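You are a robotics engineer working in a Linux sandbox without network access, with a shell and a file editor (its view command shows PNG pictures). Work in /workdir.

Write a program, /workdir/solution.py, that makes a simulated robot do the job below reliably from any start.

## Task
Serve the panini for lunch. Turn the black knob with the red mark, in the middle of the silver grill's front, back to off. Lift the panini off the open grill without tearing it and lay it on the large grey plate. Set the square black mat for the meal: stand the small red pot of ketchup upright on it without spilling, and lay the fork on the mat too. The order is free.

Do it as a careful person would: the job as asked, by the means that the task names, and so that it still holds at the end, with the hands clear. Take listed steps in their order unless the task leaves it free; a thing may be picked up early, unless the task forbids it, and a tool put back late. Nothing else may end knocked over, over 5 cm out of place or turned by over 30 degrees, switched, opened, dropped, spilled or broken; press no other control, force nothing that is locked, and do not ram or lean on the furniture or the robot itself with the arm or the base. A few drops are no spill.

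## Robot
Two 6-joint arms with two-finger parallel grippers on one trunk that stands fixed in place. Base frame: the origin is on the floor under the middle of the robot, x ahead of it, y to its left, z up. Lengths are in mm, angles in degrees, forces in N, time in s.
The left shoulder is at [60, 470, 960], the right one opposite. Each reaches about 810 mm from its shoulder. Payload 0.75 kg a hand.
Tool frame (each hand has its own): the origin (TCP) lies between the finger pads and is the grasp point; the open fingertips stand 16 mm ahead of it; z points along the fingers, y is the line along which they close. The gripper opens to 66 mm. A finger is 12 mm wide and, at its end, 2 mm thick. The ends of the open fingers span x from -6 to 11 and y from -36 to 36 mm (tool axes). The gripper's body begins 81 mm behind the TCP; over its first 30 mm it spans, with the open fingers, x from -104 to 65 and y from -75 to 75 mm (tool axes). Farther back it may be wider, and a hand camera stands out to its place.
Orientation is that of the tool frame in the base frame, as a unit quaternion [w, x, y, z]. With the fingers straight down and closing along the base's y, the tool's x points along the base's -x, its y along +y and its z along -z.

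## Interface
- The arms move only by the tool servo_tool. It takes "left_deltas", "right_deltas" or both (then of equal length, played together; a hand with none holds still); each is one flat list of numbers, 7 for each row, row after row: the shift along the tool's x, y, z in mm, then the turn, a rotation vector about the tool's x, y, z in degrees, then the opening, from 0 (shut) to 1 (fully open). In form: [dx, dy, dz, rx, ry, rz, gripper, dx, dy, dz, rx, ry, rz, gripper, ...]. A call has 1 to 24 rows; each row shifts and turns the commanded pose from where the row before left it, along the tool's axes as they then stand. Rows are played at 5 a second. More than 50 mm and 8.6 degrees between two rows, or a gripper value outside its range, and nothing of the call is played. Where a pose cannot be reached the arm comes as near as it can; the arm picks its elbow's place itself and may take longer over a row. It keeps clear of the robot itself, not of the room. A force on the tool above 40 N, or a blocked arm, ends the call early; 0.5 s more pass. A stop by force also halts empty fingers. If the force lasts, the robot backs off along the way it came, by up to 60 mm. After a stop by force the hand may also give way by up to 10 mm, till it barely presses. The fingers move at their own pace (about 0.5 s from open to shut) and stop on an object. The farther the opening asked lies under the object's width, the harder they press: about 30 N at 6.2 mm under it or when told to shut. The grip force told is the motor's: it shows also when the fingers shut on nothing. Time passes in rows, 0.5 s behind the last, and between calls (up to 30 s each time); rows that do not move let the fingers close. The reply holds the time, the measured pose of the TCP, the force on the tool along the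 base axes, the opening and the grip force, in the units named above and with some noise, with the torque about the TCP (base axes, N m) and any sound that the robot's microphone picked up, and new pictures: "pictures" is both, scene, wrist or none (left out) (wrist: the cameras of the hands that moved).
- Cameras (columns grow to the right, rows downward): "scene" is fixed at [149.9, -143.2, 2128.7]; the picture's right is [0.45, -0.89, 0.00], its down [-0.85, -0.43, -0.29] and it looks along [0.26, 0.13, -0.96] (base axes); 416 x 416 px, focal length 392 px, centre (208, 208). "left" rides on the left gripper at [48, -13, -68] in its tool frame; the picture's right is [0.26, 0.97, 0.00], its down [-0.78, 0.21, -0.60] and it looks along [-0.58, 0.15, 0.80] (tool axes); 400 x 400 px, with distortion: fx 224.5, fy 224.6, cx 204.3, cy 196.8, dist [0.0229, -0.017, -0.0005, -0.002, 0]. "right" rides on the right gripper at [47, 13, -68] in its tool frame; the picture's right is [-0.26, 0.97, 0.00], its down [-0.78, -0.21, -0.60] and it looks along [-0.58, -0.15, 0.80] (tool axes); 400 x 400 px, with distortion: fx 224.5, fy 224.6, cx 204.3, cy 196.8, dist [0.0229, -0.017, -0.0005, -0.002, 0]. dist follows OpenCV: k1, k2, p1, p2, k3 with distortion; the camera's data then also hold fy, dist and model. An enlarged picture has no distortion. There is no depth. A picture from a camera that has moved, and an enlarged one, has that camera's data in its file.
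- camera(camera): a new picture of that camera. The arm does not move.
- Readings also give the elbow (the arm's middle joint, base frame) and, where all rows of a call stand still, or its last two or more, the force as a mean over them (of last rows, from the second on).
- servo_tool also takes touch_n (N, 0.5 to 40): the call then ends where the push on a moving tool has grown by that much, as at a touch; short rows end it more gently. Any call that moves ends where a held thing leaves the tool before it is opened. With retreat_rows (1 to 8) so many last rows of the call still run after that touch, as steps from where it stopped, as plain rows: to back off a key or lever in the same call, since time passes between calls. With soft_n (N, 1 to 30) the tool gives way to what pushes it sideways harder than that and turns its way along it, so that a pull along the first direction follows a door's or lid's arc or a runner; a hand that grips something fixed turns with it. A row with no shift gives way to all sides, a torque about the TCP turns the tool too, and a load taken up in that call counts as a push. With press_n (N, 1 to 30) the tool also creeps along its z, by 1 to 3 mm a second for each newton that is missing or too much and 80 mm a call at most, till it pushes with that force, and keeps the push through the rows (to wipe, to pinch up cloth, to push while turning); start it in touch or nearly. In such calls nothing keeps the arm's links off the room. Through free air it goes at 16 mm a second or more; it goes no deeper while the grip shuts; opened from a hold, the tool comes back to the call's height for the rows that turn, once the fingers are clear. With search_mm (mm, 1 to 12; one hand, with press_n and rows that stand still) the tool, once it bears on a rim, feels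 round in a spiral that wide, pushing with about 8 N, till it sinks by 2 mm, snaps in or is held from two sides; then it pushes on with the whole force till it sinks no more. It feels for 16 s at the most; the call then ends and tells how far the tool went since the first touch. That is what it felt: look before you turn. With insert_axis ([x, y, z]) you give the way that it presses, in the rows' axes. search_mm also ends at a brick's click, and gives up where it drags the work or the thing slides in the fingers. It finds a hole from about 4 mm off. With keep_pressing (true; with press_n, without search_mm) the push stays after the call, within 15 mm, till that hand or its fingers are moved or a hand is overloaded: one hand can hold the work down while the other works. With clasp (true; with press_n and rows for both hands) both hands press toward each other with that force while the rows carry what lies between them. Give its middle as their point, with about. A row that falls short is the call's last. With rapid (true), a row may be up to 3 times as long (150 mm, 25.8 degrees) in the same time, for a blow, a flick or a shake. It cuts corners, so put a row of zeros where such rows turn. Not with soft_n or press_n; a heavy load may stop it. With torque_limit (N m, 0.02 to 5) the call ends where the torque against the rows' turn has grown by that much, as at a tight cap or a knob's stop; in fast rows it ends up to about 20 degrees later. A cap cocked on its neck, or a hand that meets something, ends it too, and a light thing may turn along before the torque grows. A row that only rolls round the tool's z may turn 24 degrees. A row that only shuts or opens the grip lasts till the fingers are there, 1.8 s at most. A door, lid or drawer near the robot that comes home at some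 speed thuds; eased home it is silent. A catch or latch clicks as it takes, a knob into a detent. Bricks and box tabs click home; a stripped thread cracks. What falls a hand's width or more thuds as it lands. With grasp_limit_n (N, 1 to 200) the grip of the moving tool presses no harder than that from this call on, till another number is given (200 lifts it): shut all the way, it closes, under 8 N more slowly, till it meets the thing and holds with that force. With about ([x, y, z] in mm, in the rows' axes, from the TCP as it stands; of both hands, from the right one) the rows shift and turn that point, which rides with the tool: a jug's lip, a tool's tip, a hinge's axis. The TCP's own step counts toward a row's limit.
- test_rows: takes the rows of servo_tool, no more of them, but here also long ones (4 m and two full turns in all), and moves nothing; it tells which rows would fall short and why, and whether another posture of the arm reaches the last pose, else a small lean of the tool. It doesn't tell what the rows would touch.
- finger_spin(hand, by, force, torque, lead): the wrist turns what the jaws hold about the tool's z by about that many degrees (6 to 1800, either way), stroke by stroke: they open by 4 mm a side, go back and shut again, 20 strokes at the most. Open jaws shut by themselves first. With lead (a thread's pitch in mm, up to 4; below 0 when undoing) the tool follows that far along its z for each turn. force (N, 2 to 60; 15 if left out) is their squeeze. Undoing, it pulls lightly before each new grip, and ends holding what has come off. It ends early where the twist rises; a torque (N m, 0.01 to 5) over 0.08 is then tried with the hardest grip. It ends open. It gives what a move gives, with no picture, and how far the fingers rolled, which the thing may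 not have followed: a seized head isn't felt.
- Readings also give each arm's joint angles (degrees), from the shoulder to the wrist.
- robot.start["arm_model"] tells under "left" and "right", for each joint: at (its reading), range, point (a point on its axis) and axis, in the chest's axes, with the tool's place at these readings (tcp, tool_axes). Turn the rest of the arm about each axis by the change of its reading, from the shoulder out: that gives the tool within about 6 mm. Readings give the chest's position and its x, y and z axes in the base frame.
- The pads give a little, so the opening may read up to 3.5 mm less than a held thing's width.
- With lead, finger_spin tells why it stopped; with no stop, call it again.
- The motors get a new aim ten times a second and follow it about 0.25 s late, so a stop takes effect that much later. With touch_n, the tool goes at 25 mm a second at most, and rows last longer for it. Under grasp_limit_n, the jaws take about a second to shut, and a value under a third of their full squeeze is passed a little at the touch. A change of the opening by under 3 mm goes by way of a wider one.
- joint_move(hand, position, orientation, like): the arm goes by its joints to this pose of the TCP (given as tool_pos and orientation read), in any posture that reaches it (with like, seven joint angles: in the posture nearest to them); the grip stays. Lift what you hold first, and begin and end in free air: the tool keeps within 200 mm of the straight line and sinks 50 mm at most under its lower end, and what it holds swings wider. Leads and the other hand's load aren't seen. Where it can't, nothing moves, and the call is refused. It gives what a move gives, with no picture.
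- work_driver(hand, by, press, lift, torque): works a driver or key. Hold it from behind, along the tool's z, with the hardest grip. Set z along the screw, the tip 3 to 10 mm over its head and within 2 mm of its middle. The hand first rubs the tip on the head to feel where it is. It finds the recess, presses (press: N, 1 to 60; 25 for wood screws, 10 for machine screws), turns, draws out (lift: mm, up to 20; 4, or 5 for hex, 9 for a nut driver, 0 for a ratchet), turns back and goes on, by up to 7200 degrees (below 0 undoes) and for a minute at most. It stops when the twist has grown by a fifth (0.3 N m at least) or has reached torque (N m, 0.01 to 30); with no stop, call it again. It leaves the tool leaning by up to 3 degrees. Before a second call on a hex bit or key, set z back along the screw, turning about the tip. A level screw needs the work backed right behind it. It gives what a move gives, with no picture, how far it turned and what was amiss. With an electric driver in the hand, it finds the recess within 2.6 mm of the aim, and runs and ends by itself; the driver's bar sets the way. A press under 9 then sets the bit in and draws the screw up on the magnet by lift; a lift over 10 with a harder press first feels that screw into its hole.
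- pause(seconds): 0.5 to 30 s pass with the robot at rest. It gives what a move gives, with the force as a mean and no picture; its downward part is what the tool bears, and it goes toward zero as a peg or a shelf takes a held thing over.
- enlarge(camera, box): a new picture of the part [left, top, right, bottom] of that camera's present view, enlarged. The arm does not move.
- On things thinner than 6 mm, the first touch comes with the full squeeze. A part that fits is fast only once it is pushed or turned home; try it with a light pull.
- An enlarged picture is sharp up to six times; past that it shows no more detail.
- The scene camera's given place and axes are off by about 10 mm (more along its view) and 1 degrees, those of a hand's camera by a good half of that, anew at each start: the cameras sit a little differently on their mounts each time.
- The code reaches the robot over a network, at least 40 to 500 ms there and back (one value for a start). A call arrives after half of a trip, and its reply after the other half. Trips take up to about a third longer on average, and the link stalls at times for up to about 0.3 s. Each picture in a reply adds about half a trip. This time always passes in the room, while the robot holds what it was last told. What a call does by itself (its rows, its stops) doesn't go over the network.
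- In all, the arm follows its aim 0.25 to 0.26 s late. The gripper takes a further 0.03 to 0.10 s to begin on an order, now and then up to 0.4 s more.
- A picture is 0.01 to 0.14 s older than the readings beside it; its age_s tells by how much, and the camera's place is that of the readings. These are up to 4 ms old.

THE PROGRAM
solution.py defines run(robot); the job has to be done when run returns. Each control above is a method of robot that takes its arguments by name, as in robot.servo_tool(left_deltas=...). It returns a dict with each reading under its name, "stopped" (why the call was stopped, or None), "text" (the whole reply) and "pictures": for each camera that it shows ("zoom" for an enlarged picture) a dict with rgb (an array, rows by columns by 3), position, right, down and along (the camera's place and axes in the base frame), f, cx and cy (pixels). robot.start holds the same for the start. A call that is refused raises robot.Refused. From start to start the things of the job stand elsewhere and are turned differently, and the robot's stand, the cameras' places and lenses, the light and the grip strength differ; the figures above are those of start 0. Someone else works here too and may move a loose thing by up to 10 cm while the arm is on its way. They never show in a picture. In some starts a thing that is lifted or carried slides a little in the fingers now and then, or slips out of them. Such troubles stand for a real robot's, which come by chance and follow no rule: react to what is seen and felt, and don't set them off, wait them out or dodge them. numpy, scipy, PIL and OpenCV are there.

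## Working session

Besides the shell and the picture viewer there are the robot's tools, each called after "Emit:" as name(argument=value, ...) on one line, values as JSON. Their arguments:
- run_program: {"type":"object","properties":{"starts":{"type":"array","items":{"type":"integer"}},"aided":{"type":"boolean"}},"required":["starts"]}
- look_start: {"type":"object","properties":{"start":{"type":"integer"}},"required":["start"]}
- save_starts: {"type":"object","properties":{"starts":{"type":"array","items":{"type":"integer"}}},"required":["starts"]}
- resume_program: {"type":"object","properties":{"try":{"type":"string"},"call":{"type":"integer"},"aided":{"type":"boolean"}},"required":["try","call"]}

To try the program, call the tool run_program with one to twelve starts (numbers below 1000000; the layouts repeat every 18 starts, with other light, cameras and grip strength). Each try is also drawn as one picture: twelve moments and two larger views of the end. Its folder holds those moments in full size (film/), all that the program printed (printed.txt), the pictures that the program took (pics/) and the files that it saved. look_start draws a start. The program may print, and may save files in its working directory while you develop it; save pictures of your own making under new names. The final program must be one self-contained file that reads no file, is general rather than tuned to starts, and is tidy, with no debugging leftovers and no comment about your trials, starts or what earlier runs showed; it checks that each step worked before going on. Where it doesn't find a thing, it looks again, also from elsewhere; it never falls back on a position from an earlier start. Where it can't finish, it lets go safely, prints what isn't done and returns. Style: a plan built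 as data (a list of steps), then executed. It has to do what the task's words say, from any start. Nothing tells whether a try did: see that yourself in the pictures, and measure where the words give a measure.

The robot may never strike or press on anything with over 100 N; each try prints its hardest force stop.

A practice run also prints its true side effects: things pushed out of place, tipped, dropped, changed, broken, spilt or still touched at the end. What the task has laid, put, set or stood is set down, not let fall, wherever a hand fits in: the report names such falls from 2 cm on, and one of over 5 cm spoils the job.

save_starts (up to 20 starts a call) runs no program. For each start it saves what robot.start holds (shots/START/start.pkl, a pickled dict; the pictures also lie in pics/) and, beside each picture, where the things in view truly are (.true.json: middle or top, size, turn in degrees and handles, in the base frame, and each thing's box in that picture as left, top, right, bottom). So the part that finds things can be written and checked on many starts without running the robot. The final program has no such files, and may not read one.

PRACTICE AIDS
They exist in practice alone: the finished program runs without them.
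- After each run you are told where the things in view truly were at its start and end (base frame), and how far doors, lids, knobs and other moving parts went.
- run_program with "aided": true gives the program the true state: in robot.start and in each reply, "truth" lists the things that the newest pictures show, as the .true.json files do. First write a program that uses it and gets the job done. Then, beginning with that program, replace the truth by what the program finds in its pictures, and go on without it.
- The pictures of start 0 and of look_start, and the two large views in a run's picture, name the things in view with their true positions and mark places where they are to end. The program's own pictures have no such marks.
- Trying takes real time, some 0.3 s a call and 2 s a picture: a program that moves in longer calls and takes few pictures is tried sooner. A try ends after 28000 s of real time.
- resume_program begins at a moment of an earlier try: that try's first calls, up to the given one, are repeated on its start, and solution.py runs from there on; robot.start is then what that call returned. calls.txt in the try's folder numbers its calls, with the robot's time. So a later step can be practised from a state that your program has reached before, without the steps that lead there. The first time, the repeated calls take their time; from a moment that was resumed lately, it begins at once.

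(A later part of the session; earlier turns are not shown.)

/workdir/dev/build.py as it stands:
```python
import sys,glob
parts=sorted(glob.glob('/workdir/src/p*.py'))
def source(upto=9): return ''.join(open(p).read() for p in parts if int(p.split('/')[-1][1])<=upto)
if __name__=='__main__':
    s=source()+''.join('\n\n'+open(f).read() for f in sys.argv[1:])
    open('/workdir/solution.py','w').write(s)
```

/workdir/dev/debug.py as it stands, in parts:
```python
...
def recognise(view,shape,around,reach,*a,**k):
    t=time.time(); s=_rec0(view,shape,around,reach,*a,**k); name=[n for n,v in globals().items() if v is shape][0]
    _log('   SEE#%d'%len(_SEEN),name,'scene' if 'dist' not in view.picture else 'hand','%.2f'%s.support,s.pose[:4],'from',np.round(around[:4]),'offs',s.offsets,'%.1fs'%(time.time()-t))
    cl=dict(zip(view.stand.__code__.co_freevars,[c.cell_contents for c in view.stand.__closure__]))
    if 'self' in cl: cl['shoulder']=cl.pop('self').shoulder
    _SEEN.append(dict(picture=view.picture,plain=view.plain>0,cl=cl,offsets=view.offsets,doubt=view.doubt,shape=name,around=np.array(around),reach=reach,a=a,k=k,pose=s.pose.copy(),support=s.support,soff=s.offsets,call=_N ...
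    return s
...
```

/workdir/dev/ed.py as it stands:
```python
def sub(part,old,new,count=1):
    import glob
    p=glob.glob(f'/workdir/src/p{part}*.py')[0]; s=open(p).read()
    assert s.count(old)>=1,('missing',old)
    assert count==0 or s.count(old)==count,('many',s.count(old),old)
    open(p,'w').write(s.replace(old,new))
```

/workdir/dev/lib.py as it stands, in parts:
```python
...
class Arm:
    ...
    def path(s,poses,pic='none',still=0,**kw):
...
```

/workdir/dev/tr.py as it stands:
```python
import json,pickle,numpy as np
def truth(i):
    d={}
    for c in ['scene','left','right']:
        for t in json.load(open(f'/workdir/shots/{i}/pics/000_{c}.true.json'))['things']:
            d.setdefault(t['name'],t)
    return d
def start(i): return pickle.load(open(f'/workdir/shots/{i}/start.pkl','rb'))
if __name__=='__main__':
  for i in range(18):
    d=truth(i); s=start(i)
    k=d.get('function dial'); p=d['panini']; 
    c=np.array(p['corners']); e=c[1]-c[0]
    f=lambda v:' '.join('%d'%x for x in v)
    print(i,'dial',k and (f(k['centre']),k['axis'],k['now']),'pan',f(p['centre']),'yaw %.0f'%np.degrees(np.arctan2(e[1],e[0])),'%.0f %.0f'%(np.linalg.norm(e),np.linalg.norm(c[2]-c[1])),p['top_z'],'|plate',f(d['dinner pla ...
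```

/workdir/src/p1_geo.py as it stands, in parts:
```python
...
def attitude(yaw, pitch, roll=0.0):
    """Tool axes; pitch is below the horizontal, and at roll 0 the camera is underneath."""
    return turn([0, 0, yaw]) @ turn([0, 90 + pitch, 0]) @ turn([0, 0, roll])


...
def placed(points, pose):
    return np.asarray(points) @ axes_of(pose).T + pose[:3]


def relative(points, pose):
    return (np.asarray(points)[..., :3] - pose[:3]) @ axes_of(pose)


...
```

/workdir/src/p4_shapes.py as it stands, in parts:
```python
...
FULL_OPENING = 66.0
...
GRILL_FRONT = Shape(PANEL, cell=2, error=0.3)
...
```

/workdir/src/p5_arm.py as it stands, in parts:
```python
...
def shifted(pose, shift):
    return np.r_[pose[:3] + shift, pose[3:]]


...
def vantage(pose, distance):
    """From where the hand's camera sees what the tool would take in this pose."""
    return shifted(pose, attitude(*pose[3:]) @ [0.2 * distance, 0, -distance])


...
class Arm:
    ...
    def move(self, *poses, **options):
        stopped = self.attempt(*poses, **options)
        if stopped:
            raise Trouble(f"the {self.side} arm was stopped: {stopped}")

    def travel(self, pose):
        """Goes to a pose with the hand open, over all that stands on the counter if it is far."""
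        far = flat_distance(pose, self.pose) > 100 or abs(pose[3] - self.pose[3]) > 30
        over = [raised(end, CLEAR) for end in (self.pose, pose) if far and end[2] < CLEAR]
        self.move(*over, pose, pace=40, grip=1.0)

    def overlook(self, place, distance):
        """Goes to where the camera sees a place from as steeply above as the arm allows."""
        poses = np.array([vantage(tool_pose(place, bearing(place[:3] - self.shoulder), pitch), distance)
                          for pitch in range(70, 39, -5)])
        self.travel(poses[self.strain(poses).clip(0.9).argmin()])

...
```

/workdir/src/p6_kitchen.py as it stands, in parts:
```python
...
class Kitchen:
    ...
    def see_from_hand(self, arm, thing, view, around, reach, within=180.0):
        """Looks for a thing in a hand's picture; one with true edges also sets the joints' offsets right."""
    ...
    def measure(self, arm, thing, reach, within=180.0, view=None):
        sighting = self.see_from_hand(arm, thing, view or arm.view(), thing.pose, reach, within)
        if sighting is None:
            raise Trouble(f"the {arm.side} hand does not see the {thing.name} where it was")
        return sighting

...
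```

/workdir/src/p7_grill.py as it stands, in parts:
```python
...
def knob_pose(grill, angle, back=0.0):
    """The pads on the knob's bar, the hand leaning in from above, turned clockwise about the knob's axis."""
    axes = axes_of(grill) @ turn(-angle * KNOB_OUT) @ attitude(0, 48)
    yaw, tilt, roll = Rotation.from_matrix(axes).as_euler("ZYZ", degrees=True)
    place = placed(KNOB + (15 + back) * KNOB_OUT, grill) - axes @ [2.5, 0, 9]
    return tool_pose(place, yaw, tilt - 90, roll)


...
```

```bash
cd /workdir && find runs -name seen.pkl | xargs ls -la 2>/dev/null | head -30; ls shots | head -60; cat runs/022_start57/log.txt | head -60
```

```text
total 96
drwxr-xr-x 10 agent agent  4096 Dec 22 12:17 .
drwxr-xr-x 22 root  root   4096 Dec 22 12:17 ..
drwxr-xr-x  3 agent agent  4096 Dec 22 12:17 dev
drwxr-xr-x  2 agent agent  4096 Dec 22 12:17 pics
drwxr-xr-x 48 agent agent  4096 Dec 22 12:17 runs
drwxr-xr-x 20 agent agent  4096 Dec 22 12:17 shots
-rw-r--r--  1 agent agent 55248 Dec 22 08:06 solution.py
drwxr-xr-x  2 agent agent  4096 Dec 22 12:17 src
drwxr-xr-x  2 agent agent  4096 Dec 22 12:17 src_v1
drwxr-xr-x  3 agent agent  4096 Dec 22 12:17 start0
drwxr-xr-x  2 agent agent  4096 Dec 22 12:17 v
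0
1
10
11
12
13
14
15
16
17
2
3
4
5
6
7
8
9
  1   2.0 l park:607 [ 200.  680. 1190.   50.   90.    0.] off [ 0.2 -2.1  0.1] w 65.9/66 g 0.1 F [ -5.  -9. -14.] 
  2   3.9 r park:607 [ 200. -680. 1190.  -50.   90.    0.] off [ 0.2  1.3 -0.8] w 65.9/66 g 0.1 F [ -5.   7. -12.] 
 12   3.9    SEE#0 GRILL scene 0.98 [ 776.9 -300.  1003.9   -0.5] from [ 540.    0. 1004.    0.] offs [-0.   0.  13.8 -0.   0.   0. ] 0.3s
 12   3.9    SEE#1 PANINI scene 0.92 [ 720.  -365.9 1004.3  -48.4] from [ 540.    0. 1004.    0.] offs [  0.   -0.  -25.4   0.    0.   -0. ] 0.7s
 12   3.9    SEE#2 MAT scene 1.00 [591.5 179.6 916.3   3.2] from [540.   0. 916.   0.] offs [  0.    0.  -31.6  -0.    0.    0. ] 0.2s
 12   3.9    SEE#3 PLATE scene 0.92 [ 398.7 -165.   917.2    0. ] from [540.   0. 917.   0.] offs [  0.    0.  -24.9  -0.    0.   -0. ] 0.0s
 12   3.9    SEE#4 POT scene 0.92 [325.8 221.  910.2   0. ] from [540.   0. 910.   0.] offs [  0.   0. -22.  -0.   0.   0.] 0.3s
 12   3.9    SEE#5 FORK scene 0.84 [510.  496.  910.   34.1] from [540.   0. 910.   0.] offs [0. 0. 0. 0. 0. 0.] 8.5s
 13  14.0 r turn_knob_off:836 [ 534. -343. 1176.   15.   60.    0.] off [-1.   1.4  1. ] w 65.9/66 g 0.0 F [-14.  -4. -10.] 
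 16  15.8    SEE#6 GRILL_FRONT hand 0.81 [ 748.2 -309.5 1004.2   -5.4] from [ 777. -300. 1004.   -0.] offs [ 0.9 -0.1  0.5 -3.1 -1.1  0.4] 0.2s
 17  18.1 r turn_knob_off:838 [ 502. -285. 1046.   -5.   48.    0.] off [-2.2 -0.6 -0. ] w 65.9/66 g 0.1 F [ 1. -0.  6.] 
 19  19.1    SEE#7 GRILL_FRONT hand 0.78 [ 757.7 -327.1 1003.8   -7. ] from [ 748. -309. 1004.   -5.] offs [ 0.9  0.1 -0.3 -4.   0.2  0.1] 0.5s
 20  20.9 r read_knob:815 [ 573. -304. 1000.   -7.   48.    0.] off [-1.4 -2.   1.7] w 65.9/66 g 0.0 F [-13.  -5.  -1.] 
 22  22.0    SEE#8 GRILL_FRONT hand 0.84 [ 756.  -326.1 1004.1   -5. ] from [ 758. -327. 1004.   -7.] offs [ 0.7  0.5 -0.9 -4.3  1.5 -0.4] 0.2s
 22  22.0    KNOB 79.8
 23  23.7 r turn_knob_off:846 [ 581. -308.  973.  -14.   47.  -15.] off [-1.5  0.8  2.3] w 63.0/62 g 0.1 F [-14.  -7.  -1.] 
 24  25.2 r turn_knob_off:847 [ 616. -311.  967.  -14.   47.  -15.] off [-0.9 -0.1  2.1] w 61.9/62 g 0.1 F [-13.  -5.   0.] 
 25  27.2 r turn_knob_off:848 [ 616. -311.  967.  -14.   47.  -15.] off [-0.1  1.5  2.2] w 35.6/0 g 13.5 F [3. 3. 5.] 
 26  30.6 r turn_knob_off:851 [ 616. -307.  964.  -39.   31.  -64.] off [-0.8  3.   7.9] w 35.6/0 g 13.2 F [-18.  -9.   4.] 
 27  31.8 r turn_knob_off:852 [ 616. -307.  964.  -39.   31.  -64.] off [-1.   3.3  2. ] w 55.7/56 g 0.1 F [-15. -10.   0.] 
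 28  32.9 r turn_knob_off:853 [ 592. -288.  982.  -39.   31.  -64.] off [-1.2 -0.3 -2.3] w 55.7/56 g 0.1 F [18. 11. -4.] 
 29  36.1 r read_knob:815 [ 571. -309. 1000.   -5.   48.    0.] off [-1.  -0.2 -1.5] w 63.7/66 g 0.1 F [16.  8. -0.] 
 31  37.4    SEE#9 GRILL_FRONT hand 0.85 [ 756.8 -325.  1003.8   -4.5] from [ 756. -326. 1004.   -5.] offs [ 0.8  0.5 -1.  -4.6  1.6 -0.5] 0.1s
 31  37.4    KNOB 40.5
 32  40.4 r turn_knob_off:846 [ 581. -315.  971.   25.   37.   53.] off [-0.9 -0.4 -0.3] w 46.5/46 g 0.0 F [0. 1. 4.] 
 33  41.7 r turn_knob_off:847 [ 616. -318.  965.   25.   37.   53.] off [-1.2 -1.2  1.6] w 46.5/46 g 0.0 F [-14.  -1.   1.] 
 34  44.3 r turn_knob_off:848 [ 616. -318.  965.   25.   37.   53.] off [ 2.5 -0.7  7.2] w 10.9/0 g 12.5 F [-1. -2.  6.] 
 35  45.8 STOP stopped in row 5 (right hand): the held thing left the tool; the commanded pose is now the measured one
 35  45.8 r turn_knob_off:851 [ 616. -312.  967.  -11.   48.  -10.] off [  4.2 -11.   10.2] w 0.2/0 g 20.4 F [7. 1. 4.] stopped in row 5 (right hand): the held thing left the tool; the commanded pose is now the measured one
 36  46.8 r turn_knob_off:852 [ 621. -323.  977.   20.   39.   45.] off [ 1.5 -2.7 -0.4] w 20.2/20 g 0.1 F [11. -0.  0.] 
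 37  47.9 r turn_knob_off:853 [ 595. -333.  999.   20.   39.   45.] off [-2.1 -3.9 -0.9] w 20.2/20 g 0.1 F [16.  4. -4.] 
 38  50.4 r read_knob:815 [ 572. -310. 1000.   -4.   48.   -0.] off [-1.3 -3.2  3.5] w 66.1/66 g 0.1 F [-13.  -7.  -2.] 
 41  52.3    SEE#10 GRILL_FRONT hand 0.87 [ 756.7 -328.8 1003.9   -5.2] from [ 757. -325. 1004.   -4.] offs [ 0.7  0.6 -1.2 -4.8  2.1 -0. ] 0.1s
 41  52.3    KNOB 78.8
 42  54.2 r turn_knob_off:846 [ 582. -310.  973.  -15.   47.  -16.] off [-0.2  0.   1.1] w 64.8/62 g 0.1 F [-14.  -7.  -1.] 
 43  55.6 r turn_knob_off:847 [ 617. -313.  967.  -15.   47.  -16.] off [-1.1 -0.   1.1] w 62.0/62 g 0.0 F [-17.  -7.  -2.] 
 44  57.8 r turn_knob_off:848 [ 617. -313.  967.  -15.   47.  -16.] off [-0.7  1.7  1.2] w 35.6/0 g 13.0 F [-14.  -5.  -1.] 
 45  61.1 r turn_knob_off:851 [ 616. -309.  964.  -40.   31.  -64.] off [-0.8  1.9  8.8] w 36.0/0 g 12.7 F [-14.  -6.   4.] 
 46  62.3 r turn_knob_off:852 [ 616. -309.  964.  -40.   31.  -64.] off [-0.6  2.   3.3] w 55.9/56 g 0.0 F [-14.  -9.   1.] 
 47  63.5 r turn_knob_off:853 [ 593. -290.  982.  -40.   31.  -64.] off [-1.1 -0.1 -2.3] w 55.9/56 g 0.1 F [16. 10. -4.] 
 48  66.7 r read_knob:815 [ 572. -311. 1000.   -5.   48.    0.] off [-1.3  0.2 -2.8] w 65.7/66 g 0.2 F [12.  7. -4.] 
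 50  67.7    SEE#11 GRILL_FRONT hand 0.85 [ 757.3 -331.3 1004.    -5.7] from [ 757. -329. 1004.   -5.] offs [ 0.6  0.6 -1.3 -5.   2.2  0.5] 0.1s
 50  67.7    KNOB 41.7
 51  71.5 r turn_knob_off:846 [ 582. -318.  971.   25.   36.   54.] off [-1.4  1.1 -1.2] w 46.2/46 g 0.1 F [ 2. -2.  4.] 
 52  72.9 r turn_knob_off:847 [ 616. -321.  965.   25.   36.   54.] off [ 0.1 -0.9  3.2] w 46.2/46 g 0.1 F [-14.  -0.   2.] 
 53  75.7 STOP stopped in row 2 (right hand): the held thing left the tool; the commanded pose is now the measured one
 53  75.7 r turn_knob_off:848 [ 616. -321.  965.   25.   36.   54.] off [ 3.6 -1.6  9.5] w 0.1/0 g 0.0 F [-3.  1.  0.] stopped in row 2 (right hand): the held thing left the tool; the commanded pose is now the measured one
 54  76.9 r turn_knob_off:852 [ 620. -323.  974.   24.   35.   54.] off [0.4 0.6 0.8] w 20.0/20 g 0.2 F [-2.  0. -1.] 
 55  78.0 r turn_knob_off:853 [ 594. -335.  994.   24.   35.   54.] off [-1.2  1.7  2.4] w 20.0/20 g 0.0 F [15.  2. -6.] 
 56  81.0 r read_knob:815 [ 572. -312. 1000.   -6.   48.    0.] off [-2.3  0.5  6.3] w 65.5/66 g 0.0 F [-14.  -8.  -2.] 
 59  83.0    SEE#12 GRILL_FRONT hand 0.83 [ 757.  -333.2 1004.    -6.1] from [ 757. -331. 1004.   -6.] offs [ 0.6  0.7 -1.5 -5.2  2.6  0.8] 0.1s
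 59  83.0    KNOB 78.0
 60  84.9 r turn_knob_off:846 [ 583. -312.  973.  -17.   47.  -17.] off [-0.6  0.3  2.6] w 62.5/62 g 0.1 F [-13.  -8.  -1.] 
 61  86.3 r turn_knob_off:847 [ 617. -316.  967.  -17.   47.  -17.] off [-1.2 -0.6  1.7] w 62.5/62 g 0.0 F [-15.  -6.  -2.] 
 62  88.7 r turn_knob_off:848 [ 617. -316.  967.  -17.   47.  -17.] off [-0.7  1.5  1.3] w 35.7/0 g 13.5 F [-10.  -2.   2.] 
 63  92.2 r turn_knob_off:851 [ 617. -311.  964.  -40.   31.  -64.] off [-1.1  2.2  9.8] w 35.8/0 g 13.1 F [-20.  -9.   5.] 
 64  93.3 r turn_knob_off:852 [ 617. -311.  964.  -40.   31.  -64.] off [-0.2  2.7  5.9] w 56.2/56 g 0.1 F [-2. -0.  4.] 
 65  94.5 r turn_knob_off:853 [ 594. -292.  982.  -40.   31.  -64.] off [-0.7  0.4 -2.6] w 56.2/56 g 0.1 F [16. 10. -4.] 
 66  97.7 r read_knob:815 [ 572. -313. 1000.   -6.   48.    0.] off [-2.8 -1.  -2.6] w 65.8/66 g 0.0 F [13.  6. -1.] 
 68  98.8    SEE#13 GRILL_FRONT hand 0.86 [ 757.2 -335.5 1003.9   -6.5] from [ 757. -333. 1004.   -6.] offs [ 0.6  0.8 -1.6 -5.4  2.7  1.4] 0.2s
```

```bash
cd /workdir && cat runs/022_start44/log.txt; cat runs/022_start44/printed.txt | head -30
```

```text
  1   2.2 l park:607 [ 200.  680. 1190.   50.   90.    0.] off [ 0.1 -0.7 -2.1] w 65.7/66 g 0.0 F [ -5.  -9. -12.] 
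  2   4.2 r park:607 [ 200. -680. 1190.  -50.   90.    0.] off [ 1.6 -0.9 -2.7] w 65.9/66 g 0.1 F [  7. -10.  10.] 
 12   4.2    SEE#0 GRILL scene 0.88 [ 794.4 -298.1 1003.8   -0.2] from [ 540.    0. 1004.    0.] offs [-0. -0. 16. -0. -0. -0.] 0.2s
 12   4.2    SEE#1 PANINI scene 0.96 [ 734.6 -362.3 1004.2  -48.1] from [ 540.    0. 1004.    0.] offs [  0.   -0.  -17.6   0.    0.    0. ] 0.7s
 12   4.2    SEE#2 MAT scene 1.00 [602.8 137.7 916.2  -2. ] from [540.   0. 916.   0.] offs [  0.    0.  -18.6  -0.    0.   -0. ] 0.3s
 12   4.2    SEE#3 PLATE scene 0.98 [ 420.3 -242.1  917.1    0. ] from [540.   0. 917.   0.] offs [  0.   -0.  -12.2   0.    0.   -0. ] 0.1s
 12   4.2    SEE#4 POT scene 0.96 [320.2  93.5 910.1   0. ] from [540.   0. 910.   0.] offs [  0.    0.  -11.5  -0.    0.   -0. ] 0.5s
 12   4.2    SEE#5 FORK scene 0.89 [440.  418.  910.   31.1] from [540.   0. 910.   0.] offs [0. 0. 0. 0. 0. 0.] 9.8s
 13  14.5 r turn_knob_off:836 [ 552. -341. 1176.   15.   60.    0.] off [-1.5 -0.9  2.2] w 65.9/66 g 0.1 F [-16.  -4. -11.] 
 16  16.4    SEE#6 GRILL_FRONT hand 0.88 [ 752.1 -309.4 1004.1   -5.3] from [ 794. -298. 1004.   -0.] offs [ 0.1  0.1  0.1 -0.3  0.1 -0.2] 0.1s
 17  18.5 r turn_knob_off:838 [ 506. -285. 1046.   -5.   48.    0.] off [-1.3  0.2 -3.5] w 65.9/66 g 0.1 F [2. 1. 5.] 
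 19  19.6    SEE#7 GRILL_FRONT hand 0.80 [ 754.2 -314.2 1004.    -5. ] from [ 752. -309. 1004.   -5.] offs [-0.3  0.2 -0.2  0.1  1.  -1.9] 0.1s
 20  21.3 r read_knob:815 [ 569. -297. 1000.   -5.   48.   -0.] off [-1.3  1.9  1.2] w 65.9/66 g 0.0 F [-13.  -6.  -2.] 
 22  22.4    SEE#8 GRILL_FRONT hand 0.95 [ 751.3 -313.4 1004.    -3.2] from [ 754. -314. 1004.   -5.] offs [-0.5  0.5 -0.7  0.   2.1 -2.5] 0.1s
 22  22.4    KNOB 80.8
 23  24.5 r turn_knob_off:846 [ 576. -301.  973.  -12.   47.  -13.] off [-1.   1.   0.2] w 62.0/62 g 0.0 F [-3. -3.  3.] 
 24  25.9 r turn_knob_off:847 [ 611. -303.  967.  -12.   47.  -13.] off [-1.5 -1.   1.1] w 62.0/62 g 0.1 F [-14.  -6.   0.] 
 25  28.3 r turn_knob_off:848 [ 611. -303.  967.  -12.   47.  -13.] off [-0.9  0.7  0.2] w 35.7/0 g 12.7 F [-12.  -4.  -0.] 
 26  31.7 r turn_knob_off:851 [ 610. -299.  964.  -38.   31.  -64.] off [-1.6  1.7  4. ] w 35.5/0 g 12.4 F [-19. -12.   2.] 
 27  32.9 r turn_knob_off:852 [ 610. -299.  964.  -38.   31.  -64.] off [-0.7  1.7  4. ] w 55.7/56 g 0.0 F [-10.  -7.   2.] 
 28  34.2 r turn_knob_off:853 [ 587. -280.  982.  -38.   31.  -64.] off [-1.4  0.5 -1.7] w 55.7/56 g 0.0 F [14.  9. -4.] 
 29  37.5 r read_knob:815 [ 566. -302. 1000.   -3.   48.    0.] off [-1.4  0.8 -1.9] w 64.4/66 g 0.0 F [13.  8. -2.] 
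 31  38.5    SEE#9 GRILL_FRONT hand 0.96 [ 751.6 -316.5 1003.8   -3.6] from [ 751. -313. 1004.   -3.] offs [-0.6  0.5 -0.9 -0.   2.5 -2.4] 0.1s
 31  38.5    KNOB 39.9
 32  41.5 r turn_knob_off:846 [ 576. -309.  971.   26.   37.   52.] off [-1.2 -0.2 -0.4] w 45.4/46 g 0.0 F [ 0. -0.  4.] 
 33  42.9 r turn_knob_off:847 [ 610. -311.  965.   26.   37.   52.] off [-1.2 -0.3  1.3] w 45.4/46 g 0.0 F [-14.  -2.   2.] 
 34  45.9 r turn_knob_off:848 [ 610. -311.  965.   26.   37.   52.] off [1.1 3.8 5.6] w 8.8/0 g 21.2 F [-5.  2.  0.] 
 35  49.3 r turn_knob_off:851 [ 611. -306.  967.  -10.   48.  -10.] off [ 3.   1.4 10.8] w 8.8/0 g 20.6 F [-5. -5.  2.] 
 36  50.5 r turn_knob_off:852 [ 611. -306.  967.  -10.   48.  -10.] off [2.  0.6 5.6] w 28.7/29 g 0.1 F [-4. -3.  2.] 
 37  51.7 r turn_knob_off:853 [ 588. -302.  992.  -10.   48.  -10.] off [-0.4  0.5 -2.2] w 28.7/29 g 0.0 F [17.  7. -2.] 
 38  52.9 r read_knob:815 [ 566. -304. 1000.   -4.   48.    0.] off [ 0.1  0.8 -1.9] w 65.6/66 g 0.0 F [14.  9. -0.] 
 40  54.0    SEE#10 GRILL_FRONT hand 0.94 [ 751.5 -316.5 1003.9   -3.6] from [ 752. -317. 1004.   -4.] offs [-0.6  0.5 -1.   0.   2.6 -2.5] 0.1s
 40  54.0    KNOB -0.1
 41  55.4 r turn_knob_off:855 [ 526. -301. 1045.   -4.   48.    0.] off [-0.6  0.4 -4. ] w 65.6/66 g 0.1 F [14.  6. -0.] 
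 42  59.0 r park:607 [ 200. -680. 1190.  -50.   90.    0.] off [ 0.5  1.2 -0.6] w 65.6/66 g 0.1 F [ -4.   8. -12.] 
 52  59.0    SEE#11 PANINI scene 0.96 [ 734.8 -362.4 1004.2  -48.1] from [ 540.    0. 1004.    0.] offs [  0.   -0.  -17.3   0.    0.    0. ] 0.6s
 52  59.0    SEE#12 MAT scene 1.00 [602.8 137.7 916.2  -2. ] from [540.   0. 916.   0.] offs [  0.    0.  -18.6  -0.    0.   -0. ] 0.2s
 52  59.0    SEE#13 PLATE scene 0.97 [ 420.3 -242.1  917.1    0. ] from [540.   0. 917.   0.] offs [  0.   -0.  -11.6   0.    0.   -0. ] 0.0s
 52  59.0    SEE#14 POT scene 0.96 [320.2  93.5 910.1   0. ] from [540.   0. 910.   0.] offs [  0.    0.  -11.6  -0.    0.   -0. ] 0.1s
 52  59.0    SEE#15 FORK scene 0.90 [440.  418.  910.   31.1] from [540.   0. 910.   0.] offs [0. 0. 0. 0. 0. 0.] 3.7s
 53  67.7 r serve_panini:906 [ 304. -316. 1144.   32.   70.    0.] off [-1.7 -0.4  1.2] w 65.6/66 g 0.0 F [-6. -5. -8.] 
 55  68.8    SEE#16 PLATE hand 0.95 [ 397.5 -257.8  916.6    0. ] from [ 420. -242.  917.    0.] offs [-0.5  0.8 -1.5 -0.4  2.1 -3.1] 0.0s
 56  71.1 r look_at_panini:862 [ 534. -380. 1196.   11.   60.    0.] off [-3.1  1.3 -1.7] w 65.6/66 g 0.1 F [-16.  -3. -13.] 
 58  72.2    SEE#17 GRILL_FRONT hand 0.94 [ 750.7 -312.  1004.    -2.9] from [ 752. -317. 1004.   -4.] offs [-0.7  0.6 -1.2 -0.1  1.6 -3. ] 0.1s
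 58  72.2    SEE#18 PANINI hand 0.96 [ 712.2 -380.2 1003.8  -51.2] from [ 735. -362. 1004.  -48.] offs [-0.7  0.6 -1.2 -0.1  1.6 -3. ] 0.2s
 59  74.8 r draw_forward:876 [ 678. -383. 1089.    8.   42.    0.] off [-1.5 -0.5  2.4] w 33.8/33 g 0.1 F [-20.  -2.  -5.] 
 60  76.8 r draw_forward:877 [ 700. -380. 1049.    8.   42.    0.] off [ 0.4 -1.  10.2] w 35.7/33 g 0.0 F [-8. -2.  3.] 
 61  80.0 r draw_forward:878 [ 635. -376. 1049.    8.   42.    0.] off [-0.   0.7  8.5] w 32.8/33 g 0.2 F [20.  1.  4.] 
 62  81.2 r draw_forward:879 [ 635. -376. 1089.    8.   42.    0.] off [-0.5  2.4  0.5] w 32.7/33 g 0.0 F [ 2.  1. -8.] 
 63  82.8 r look_at_panini:862 [ 534. -377. 1196.   11.   60.    0.] off [ 0.4  1.4 -6.1] w 66.0/66 g 0.0 F [-4. -1. -8.] 
 65  83.9    SEE#19 GRILL_FRONT hand 0.87 [ 751.2 -311.4 1004.    -3. ] from [ 751. -312. 1004.   -3.] offs [-0.8  0.6 -1.2  0.2  1.4 -2.9] 0.1s
 65  83.9    SEE#20 PANINI hand 0.96 [ 658.5 -370.8 1003.9  -50.2] from [ 712. -380. 1004.  -51.] offs [-0.8  0.6 -1.2  0.2  1.4 -2.9] 0.1s
 66  88.9 r serve_panini:918 [ 546. -323. 1020.  -23.   10.  -90.] off [-2.   1.  -0.4] w 66.0/66 g 0.1 F [ 2. -0.  5.] 
 68  90.0    SEE#21 GRILL_FRONT hand 0.75 [ 753.8 -304.2 1004.3   -2.1] from [ 751. -311. 1004.   -3.] offs [-0.8  0.4 -0.4  0.4  0.4 -3.9] 0.1s
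 69  91.1 r serve_panini:921 [ 567. -326. 1039.  -22.   10.  -90.] off [-2.7  1.2 -1.4] w 66.0/66 g 0.0 F [-12.  -6.   2.] 
 70  92.9 r serve_panini:923 [ 617. -347. 1029.  -22.   10.  -90.] off [-1.1  0.9  1. ] w 66.0/66 g 0.1 F [-13.  -5.   1.] 
 71  96.1 r serve_panini:924 [ 617. -347. 1029.  -22.   10.  -90.] off [0.3 1.2 0.4] w 33.6/0 g 4.4 F [-8. -4.  1.] 
 72  97.8 r serve_panini:933 [ 617. -347. 1074.  -22.   10.  -90.] off [-0.6  0.1 -5.7] w 31.8/0 g 5.1 F [  2.   2. -10.] 
 73  97.8    SEE#22 PLATE scene 0.87 [ 420.3 -242.   917.1    0. ] from [ 420. -242.  917.    0.] offs [  0.   -0.  -12.3   0.    0.   -0. ] 0.0s
 74 101.5 r serve_panini:936 [ 369. -259. 1044.    2.   35.  -90.] off [-1.7  1.3 -4.9] w 30.2/0 g 5.0 F [ 9. 12. -2.] 
 75 101.5    SEE#23 PLATE scene 0.90 [ 419.1 -241.5  917.1    0. ] from [ 420. -242.  917.    0.] offs [ 0.  -0.  -8.2 -0.  -0.  -0. ] 0.0s
 76 102.8 r serve_panini:940 [ 369. -259. 1012.    2.   35.  -90.] off [-3.   0.4 -3.6] w 30.2/0 g 4.4 F [-1.  1.  5.] 
 77 102.8    SEE#24 PLATE scene 0.85 [ 420.2 -241.5  917.1    0. ] from [ 419. -241.  917.    0.] offs [ 0.   0.  -9.8  0.   0.   0. ] 0.0s
 78 103.8 r serve_panini:940 [ 369. -259. 1012.    2.   35.  -90.] off [-3.3  0.  -4.3] w 30.2/0 g 4.6 F [-2.  1.  5.] 
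 79 105.7 r serve_panini:941 [ 369. -259.  957.    2.   35.  -90.] off [-1.1  1.6  0.5] w 30.2/0 g 4.7 F [-2.  1.  7.] 
 80 107.1 r serve_panini:945 [ 376. -259.  967.    2.   35.  -90.] off [-0.1  2.3  0.4] w 53.9/54 g 0.8 F [-1.  2. -9.] 
 81 109.7 r serve_panini:947 [ 316. -261.  981.    2.   35.  -90.] off [-0.7 -0.1 -1.1] w 53.9/54 g 0.2 F [ 8. 11. -4.] 
 82 111.1 r serve_panini:948 [ 306. -261. 1051.    2.   35.  -90.] off [ 0.7  1.1 -0.4] w 54.0/54 g 0.1 F [ 3.  2. -9.] 
 84 118.7 r park:607 [ 200. -680. 1190.  -50.   90.    0.] off [0.5 1.  0.7] w 64.2/66 g 0.0 F [ -5.   7. -11.] 
 94 118.7    SEE#25 PANINI scene 0.83 [ 380.5 -251.5 1003.6  -27.2] from [ 540.    0. 1004.    0.] offs [-0. -0. 41. -0. -0. -0.] 1.6s
 94 118.7    SEE#26 PANINI scene 0.90 [ 388.8 -251.4  917.1  -27.2] from [540.   0. 917.   0.] offs [  0.   -0.  -11.1  -0.    0.   -0. ] 1.6s
 94 118.7    SEE#27 MAT scene 1.00 [602.8 137.7 916.2  -2. ] from [540.   0. 916.   0.] offs [  0.    0.  -18.6  -0.    0.   -0. ] 0.4s
 94 118.7    SEE#28 PLATE scene 0.98 [ 420.3 -242.1  917.1    0. ] from [540.   0. 917.   0.] offs [  0.  -0. -12.   0.   0.  -0.] 0.1s
 94 118.7    SEE#29 POT scene 0.96 [320.2  93.5 910.1   0. ] from [540.   0. 910.   0.] offs [  0.    0.  -11.7  -0.    0.   -0. ] 0.2s
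 94 118.7    SEE#30 FORK scene 0.90 [440.  418.  910.   31.1] from [540.   0. 910.   0.] offs [0. 0. 0. 0. 0. 0.] 5.8s
 95 129.1 l put_on_mat:1080 [ 476.  215. 1160.  -31.   70.    0.] off [-1.3  2.5  0.3] w 65.7/66 g 0.1 F [-16.  12. -16.] 
 98 131.0    SEE#31 MAT hand 1.00 [586.7 132.3 916.1  -1.6] from [603. 138. 916.  -2.] offs [ 0.4 -0.1  0.3 -1.1 -0.8 -0.7] 0.0s
 99 133.8 l close_in:1064 [ 276.  436. 1093.   -9.   70.    0.] off [-1.2  0.5 -0.6] w 65.7/66 g 0.1 F [ 8. -4.  9.] 
101 134.9    SEE#32 FORK hand 0.87 [418.  410.6 910.   34.1] from [424. 413. 910.  31.] offs [ 0.4 -0.1  0.3 -1.1 -0.8 -0.7] 0.1s
102 138.0 l close_in:1069 [ 304.  334. 1010.   34.   57.    0.] off [-0.4 -0.7 -0.2] w 65.7/66 g 0.0 F [ 1. -0.  6.] 
104 139.1    SEE#33 FORK hand 0.90 [436.  412.6 910.   32.6] from [418. 411. 910.  34.] offs [ 0.4 -0.1  0.3 -1.1 -0.8 -0.7] 0.1s
105 140.5 l close_in:1069 [343. 353. 967.  33.  57.   0.] off [-0.8 -1.2 -0.4] w 65.7/66 g 0.0 F [ 1. -2.  7.] 
107 141.6    SEE#34 FORK hand 0.93 [432.7 413.6 910.   32.6] from [423. 404. 910.  33.] offs [ 0.4 -0.1  0.3 -1.1 -0.8 -0.7] 0.1s
108 143.2 l put_on_mat:1087 [389. 385. 960.  33.  57.   0.] off [ 0.6 -1.3 -0.1] w 44.1/44 g 0.1 F [-11.   4.  -1.] 
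109 144.9 l put_on_mat:1088 [407. 397. 927.  33.  57.   0.] off [-0.8 -2.5  2.4] w 44.4/44 g 0.9 F [-5. -5. 14.] 
110 146.3 l put_on_mat:1089 [407. 397. 927.  33.  57.   0.] off [ 0.2 -0.7  2.2] w 7.3/0 g 33.3 F [-1. -2. 12.] 
111 146.3    SEE#35 MAT scene 1.00 [602.6 138.  916.2  -2. ] from [603. 138. 916.   0.] offs [  0.   0. -19.  -0.   0.  -0.] 0.1s
112 147.9 l put_on_mat:1097 [407. 397. 955.  33.  57.   0.] off [-0.3  0.2 -1.5] w 7.3/0 g 32.9 F [ -0.   0. -11.] 
113 151.9 l put_on_mat:1098 [572. 208. 955.  -2.  57.   0.] off [-2.3  0.4 -0.4] w 7.3/0 g 33.1 F [-16.  12.  -3.] 
114 151.9    SEE#36 MAT scene 0.91 [602.9 138.3 916.2  -1.9] from [603. 138. 916.   0.] offs [  0.    0.  -18.2  -0.    0.    0. ] 0.1s
115 152.9 l put_on_mat:1097 [572. 208. 955.  -2.  57.   0.] off [-2.2 -0.6 -0.2] w 7.3/0 g 32.7 F [-15.  11.  -4.] 
116 153.7 l put_on_mat:1098 [572. 208. 955.  -2.  57.   0.] off [-2.1 -0.8 -0.5] w 7.3/0 g 33.4 F [-16.  11.  -3.] 
117 155.1 l put_on_mat:1099 [572. 208. 932.  -2.  57.   0.] off [-0.9 -0.6  3.1] w 7.3/0 g 33.2 F [ 5. -3. 12.] 
118 157.1 l put_on_mat:1100 [572. 208. 932.  -2.  57.   0.] off [-1.  -1.   3.2] w 24.9/25 g 0.1 F [ 3. -2.  0.] 
119 158.5 l put_on_mat:1101 [548. 208. 969.  -2.  57.   0.] off [-0.7  1.  -0.5] w 25.0/25 g 0.2 F [ 16. -11.  -1.] 
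120 159.5 l put_on_mat:1102 [ 548.  208. 1019.   -2.   57.    0.] off [-1.9 -0.2 -1.7] w 25.0/25 g 0.0 F [-1.  2. -9.] 
121 163.9 l park:607 [ 200.  680. 1190.   50.   90.    0.] off [ 0.3 -0.7 -0.2] w 64.2/66 g 0.1 F [ -5.  -7. -14.] 
131 163.9    SEE#37 PANINI scene 0.83 [ 380.6 -251.5 1003.6  -27.2] from [ 540.    0. 1004.    0.] offs [-0.  -0.  41.4 -0.  -0.  -0. ] 0.6s
131 163.9    SEE#38 PANINI scene 0.92 [ 389.1 -251.5  917.1  -27.2] from [540.   0. 917.   0.] offs [  0.   -0.  -10.2  -0.    0.   -0. ] 0.6s
131 163.9    SEE#39 MAT scene 0.98 [602.5 139.3 916.2  -2. ] from [540.   0. 916.   0.] offs [  0.    0.  -18.8  -0.    0.   -0. ] 0.2s
131 163.9    SEE#40 PLATE scene 1.00 [ 420.1 -242.4  917.1    0. ] from [540.   0. 917.   0.] offs [  0.   -0.  -13.1   0.    0.   -0. ] 0.0s
131 163.9    SEE#41 POT scene 0.96 [320.2  93.4 910.1   0. ] from [540.   0. 910.   0.] offs [  0.    0.  -11.8  -0.    0.   -0. ] 0.1s
131 163.9    SEE#42 FORK scene 0.98 [618. 226. 910.   0.] from [540.   0. 910.   0.] offs [0. 0. 0. 0. 0. 0.] 3.7s
132 174.3 l close_in:1064 [ 236.  193. 1093.  -57.   70.    0.] off [-0.3 -0.1  1.1] w 64.2/66 g 0.1 F [ 0. -1.  7.] 
134 175.4    SEE#43 POT hand 0.82 [302.5  85.6 909.7   0. ] from [304.  86. 910.   0.] offs [ 0.5  0.4 -0.8 -1.6  0.2 -0.9] 0.0s
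135 177.3 l close_in:1069 [ 247.  187. 1030.  -40.   52.    0.] off [-0.8 -0.4 -1.9] w 64.2/66 g 0.0 F [  6. -11.   5.] 
137 178.4    SEE#44 POT hand 0.75 [299.1  84.9 910.3   0. ] from [302.  86. 910.   0.] offs [ 0.8  0.3 -0.6 -2.2  0.4  0.3] 0.0s
138 179.5 l close_in:1069 [279. 157. 990. -40.  52.   0.] off [ 0.   1.1 -0.4] w 64.2/66 g 0.0 F [-7. 10. -2.] 
140 180.6    SEE#45 POT hand 0.70 [299.5  85.7 910.3   0. ] from [299.  85. 910.   0.] offs [ 0.7  0.3 -0.4 -2.1  0.   0.3] 0.0s
141 181.8 l put_on_mat:1087 [305. 136. 985. -40.  52.   0.] off [-1.7  0.7 -0.7] w 36.1/36 g 0.1 F [-7. 10. -3.] 
142 183.4 l put_on_mat:1088 [324. 120. 954. -40.  52.   0.] off [-0.9  0.6 -0.2] w 36.1/36 g 0.0 F [-6. 11.  0.] 
143 184.5 l put_on_mat:1089 [324. 120. 954. -40.  52.   0.] off [ 0.6 -0.6  0.8] w 6.0/0 g 32.5 F [-5.  5.  3.] 
144 184.5    SEE#46 MAT scene 1.00 [602.2 139.7 916.2  -2. ] from [602. 139. 916.   0.] offs [  0.    0.  -19.2  -0.    0.   -0. ] 0.1s
145 186.1 l put_on_mat:1097 [324. 120. 982. -40.  52.   0.] off [ 0.   0.7 -5.7] w 6.0/0 g 32.8 F [ -1.  -1. -13.] 
146 189.9 l put_on_mat:1098 [551. 135. 982. -27.  52.   0.] off [-3.2  0.3 -4.1] w 6.0/0 g 33.0 F [-16.  12.  -6.] 
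147 189.9    SEE#47 MAT scene 0.92 [602.7 139.9 916.2  -1.9] from [602. 140. 916.   0.] offs [  0.   -0.  -18.5  -0.    0.   -0. ] 0.1s
148 191.0 l put_on_mat:1097 [551. 135. 982. -27.  52.   0.] off [-2.3  0.2 -3.5] w 6.0/0 g 32.9 F [-17.  12.  -6.] 
149 191.8 l put_on_mat:1098 [551. 135. 982. -27.  52.   0.] off [-2.1  0.2 -3.4] w 6.0/0 g 33.9 F [-16.  10.  -5.] 
150 193.3 l put_on_mat:1099 [551. 135. 959. -27.  52.   0.] off [-0.6  0.4  1.9] w 5.9/0 g 32.9 F [ 1. -1.  8.] 
151 195.3 l put_on_mat:1100 [551. 135. 959. -27.  52.   0.] off [-0.8 -0.1  1.9] w 24.0/24 g 0.1 F [-3.  2. -1.] 
152 196.7 l put_on_mat:1101 [527. 148. 994. -27.  52.   0.] off [-0.2  0.8 -1.5] w 24.0/24 g 0.1 F [ 16. -12.  -0.] 
153 197.6 l put_on_mat:1102 [ 527.  148. 1044.  -27.   52.    0.] off [-1.4 -0.7 -2.2] w 24.0/24 g 0.1 F [-0.  1. -9.] 
154 202.0 l park:607 [ 200.  680. 1190.   50.   90.    0.] off [ 2.3  0.  -0.1] w 63.7/66 g 0.1 F [ -5.  -7. -13.] 
164 202.0    SEE#48 PANINI scene 0.81 [ 380.6 -251.5 1003.6  -27.2] from [ 540.    0. 1004.    0.] offs [-0.  -0.  41.2 -0.  -0.  -0. ] 0.6s
164 202.0    SEE#49 PANINI scene 0.92 [ 389.1 -251.5  917.1  -27.2] from [540.   0. 917.   0.] offs [  0.   -0.  -10.1  -0.    0.   -0. ] 0.7s
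164 202.0    SEE#50 MAT scene 0.98 [602.5 139.3 916.2  -2. ] from [540.   0. 916.   0.] offs [  0.    0.  -18.7  -0.    0.   -0. ] 0.4s
164 202.0    SEE#51 PLATE scene 0.98 [ 420.3 -242.1  917.1    0. ] from [540.   0. 917.   0.] offs [  0.   -0.  -11.7   0.    0.   -0. ] 0.0s
164 202.0    SEE#52 POT scene 1.00 [551.2 104.6 910.2   0. ] from [540.   0. 910.   0.] offs [  0.    0.  -23.3  -0.    0.   -0. ] 0.2s
164 202.0    SEE#53 FORK scene 0.98 [618. 224. 910.  -3.] from [540.   0. 910.   0.] offs [0. 0. 0. 0. 0. 0.] 6.0s
164 202.0 PRINT The panini is served.
The panini is served.
```

```bash
cd /workdir && cat > /tmp/e1.py <<'EOF'
import sys; sys.path.insert(0,'/workdir/dev')
from ed import sub
sub(3,"(10 if yaw is None else YS)","(10 if yaw is None else 0.7)")
sub(6,"""            sighting = recognise(view, GRILL_FRONT, around, reach, min(within, 6), yaw_spread=1.5)
""","""            yaw = None if thing.in_scene is None else thing.in_scene[3]
            sighting = recognise(view, GRILL_FRONT, around, reach, min(within, 9), yaw)
""")
sub(5,"""        self.doubt = 0.92 * self.doubt + 0.08 * self.first_doubt
""","""        self.offsets = 0.96 * self.offsets      # they change with the posture, so older looks count for less
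        self.doubt = 0.92 * self.doubt + 0.08 * self.first_doubt
""")
sub(7,'''def read_knob(kitchen, arm):''','''def face_grill(kitchen, arm):
    """Measures the grill from afar and then from in front of its knob."""
    arm.overlook(placed([-80, 0, -20], kitchen.grill.pose), 250)
    kitchen.measure(arm, kitchen.grill, 70)
    arm.travel(vantage(knob_pose(kitchen.grill.pose, 0), 130))
    kitchen.measure(arm, kitchen.grill, 40)


def read_knob(kitchen, arm):''')
sub(7,'''    arm.overlook(placed([-80, 0, -20], kitchen.grill.pose), 250)
    kitchen.measure(arm, kitchen.grill, 70)
    arm.travel(vantage(knob_pose(kitchen.grill.pose, 0), 130))
    kitchen.measure(arm, kitchen.grill, 40)
    read_knob(kitchen, arm)
''','''    face_grill(kitchen, arm)
    read_knob(kitchen, arm)
''')
sub(7,'''        angle, grill = kitchen.knob_angle, kitchen.grill.pose
        first, last, gap = (angle - 90, -52, 62) if angle > 52 else (angle, -7, 46)
''','''        angle = kitchen.knob_angle
        first, last, gap = (angle - 90, -52, 62) if angle > 52 else (angle, -7, 46)
        arm.move(vantage(knob_pose(kitchen.grill.pose, first), 55))
        kitchen.see_from_hand(arm, kitchen.grill, arm.view(), kitchen.grill.pose, 16, within=3)
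        grill = kitchen.grill.pose
''')
sub(7,'''    arm.overlook(placed([-50, -35, 0], kitchen.grill.pose), 250)
    view = arm.view()
    kitchen.measure(arm, kitchen.grill, 60, view=view)
    kitchen.measure(arm, kitchen.panini, 140, view=view)
    middle = relative(kitchen.panini.pose, kitchen.grill.pose)
''','''    from_close_by = kitchen.grill.pose, arm.offsets, arm.doubt
    arm.overlook(placed([-50, -35, 0], kitchen.grill.pose), 250)
    view = arm.view()
    kitchen.measure(arm, kitchen.grill, 60, view=view)
    kitchen.measure(arm, kitchen.panini, 140, view=view)
    middle = relative(kitchen.panini.pose, kitchen.grill.pose)
    kitchen.grill.pose, arm.offsets, arm.doubt = from_close_by
''')
sub(7,'''    kitchen.measure(arm, kitchen.plate, 140)
''','''    kitchen.measure(arm, kitchen.plate, 140)
    face_grill(kitchen, arm)
''')
sub(7,"min(behind - 20, 70)","min(behind - 11, 82)")
sub(7,"if behind < 32:","if behind < 34:")
sub(7,'''    gap = arm.opening + 24
    opened = shifted(lay, attitude(*lay[3:]) @ [0, 12, 0] * np.sign(attitude(*lay[3:])[2, 1]))
    arm.move(opened, pace=4, grip=min(gap / FULL_OPENING, 1.0))
''','''    upper_finger = attitude(*lay[3:])[:, 1] * np.sign(attitude(*lay[3:])[2, 1])
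    opened = shifted(lay, (FULL_OPENING - arm.opening) / 2 * upper_finger)
    arm.move(opened, pace=4, grip=1.0)
''')
EOF
python /tmp/e1.py && python dev/build.py dev/debug.py && python -c "import solution" && cat dev/kin.py | head -60
```

```text
# kinematic dry run with true poses: joint margins along every path
exec(open('/workdir/dev/data.py').read())
from tr import truth,start
class KR:
    Refused=KeyError
    def __init__(s,i): s.start=start(i)
def dry(i,verbose):
    T=truth(i); tp=true_poses(T); tp['grill']-=[7,1,0,0,0,0]
    k=Kitchen(KR(i)); log=[]
    for t in k.things: t.pose=tp[t.name].copy(); t.in_scene=t.pose.copy()
    def follow(self,poses,grips,**o):
        worst=[99,0,99,0]
        for p in poses:
            q=self.joints_for(p,self.aim); span=np.linalg.norm(backed(p,HAND)[:3]-self.shoulder)
            worst=[min(worst[0],abs(q[4])),max(worst[1],abs(q-self.aim).max()),min(worst[2],np.minimum(q-JOINT_RANGE[:,0],JOINT_RANGE[:,1]-q).min()),max(worst[3],span)]; self.aim=q
        self.pose,self.grip=poses[-1],grips[-1]; self.opening=self.grip*66 if self.grip else 15
        import traceback; f=[x for x in traceback.extract_stack() if x.name not in('follow','attempt','move','travel','overlook','set_grip')][-1]
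        if worst[0]<9 or worst[1]>25 or worst[2]<5 or worst[3]>590 or verbose: print('   ',self.side,f.name,f.lineno,self.pose.round(),'q',q.round(),'minq5 %d step %d margin %d span %d'%tuple(worst))
    Arm.follow=follow; Arm.view=lambda s:None
    Kitchen.see_from_hand=lambda *a,**k:True; Kitchen.check_on=lambda *a:None
    ang=iter([80,38,0])
    def rk(k,arm): arm.move(vantage(knob_pose(k.grill.pose,0),55),grip=1.); k.knob_angle=next(ang)
    globals()['read_knob']=rk
    def df(k,arm,m,d,depth): DF(k,arm,m,d,depth); k.panini.pose[0]-=d-5
    globals()['draw_forward']=df
    def br(k,arm,thing,grip,spots): r=BR(k,arm,thing,grip,spots); last[:]=[thing,r,grip,arm]; return r
    globals()['best_release']=br; last=[]
    for a in k.arms: a.park()
    for st in PLAN:
        t=time.time(); st.act(k)
        if 'mat' in st.name:
            th,r,g,arm=last; print(i,th.name,arm.side,'%.1fs'%(time.time()-t),'grasp',grasp_pose(arm,th,g).round(),'cost %.1f'%r[0],'rel',r[1][3].round(),relative(r[2],k.mat.pose)[:2].round(),'margin %d'%margin_on_mat(k.mat.pose,*th.footprint(r[2])),'h',carrying_height(k,th,r[2][None])); th.in_scene=np.r_[r[2],0,0]; th.pose=np.r_[r[2],0,0]
        for a in k.arms: a.park()
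DF=draw_forward;BR=best_release
for i in ([int(x) for x in sys.argv[1:]] or range(18)): dry(i,len(sys.argv)==2)
```

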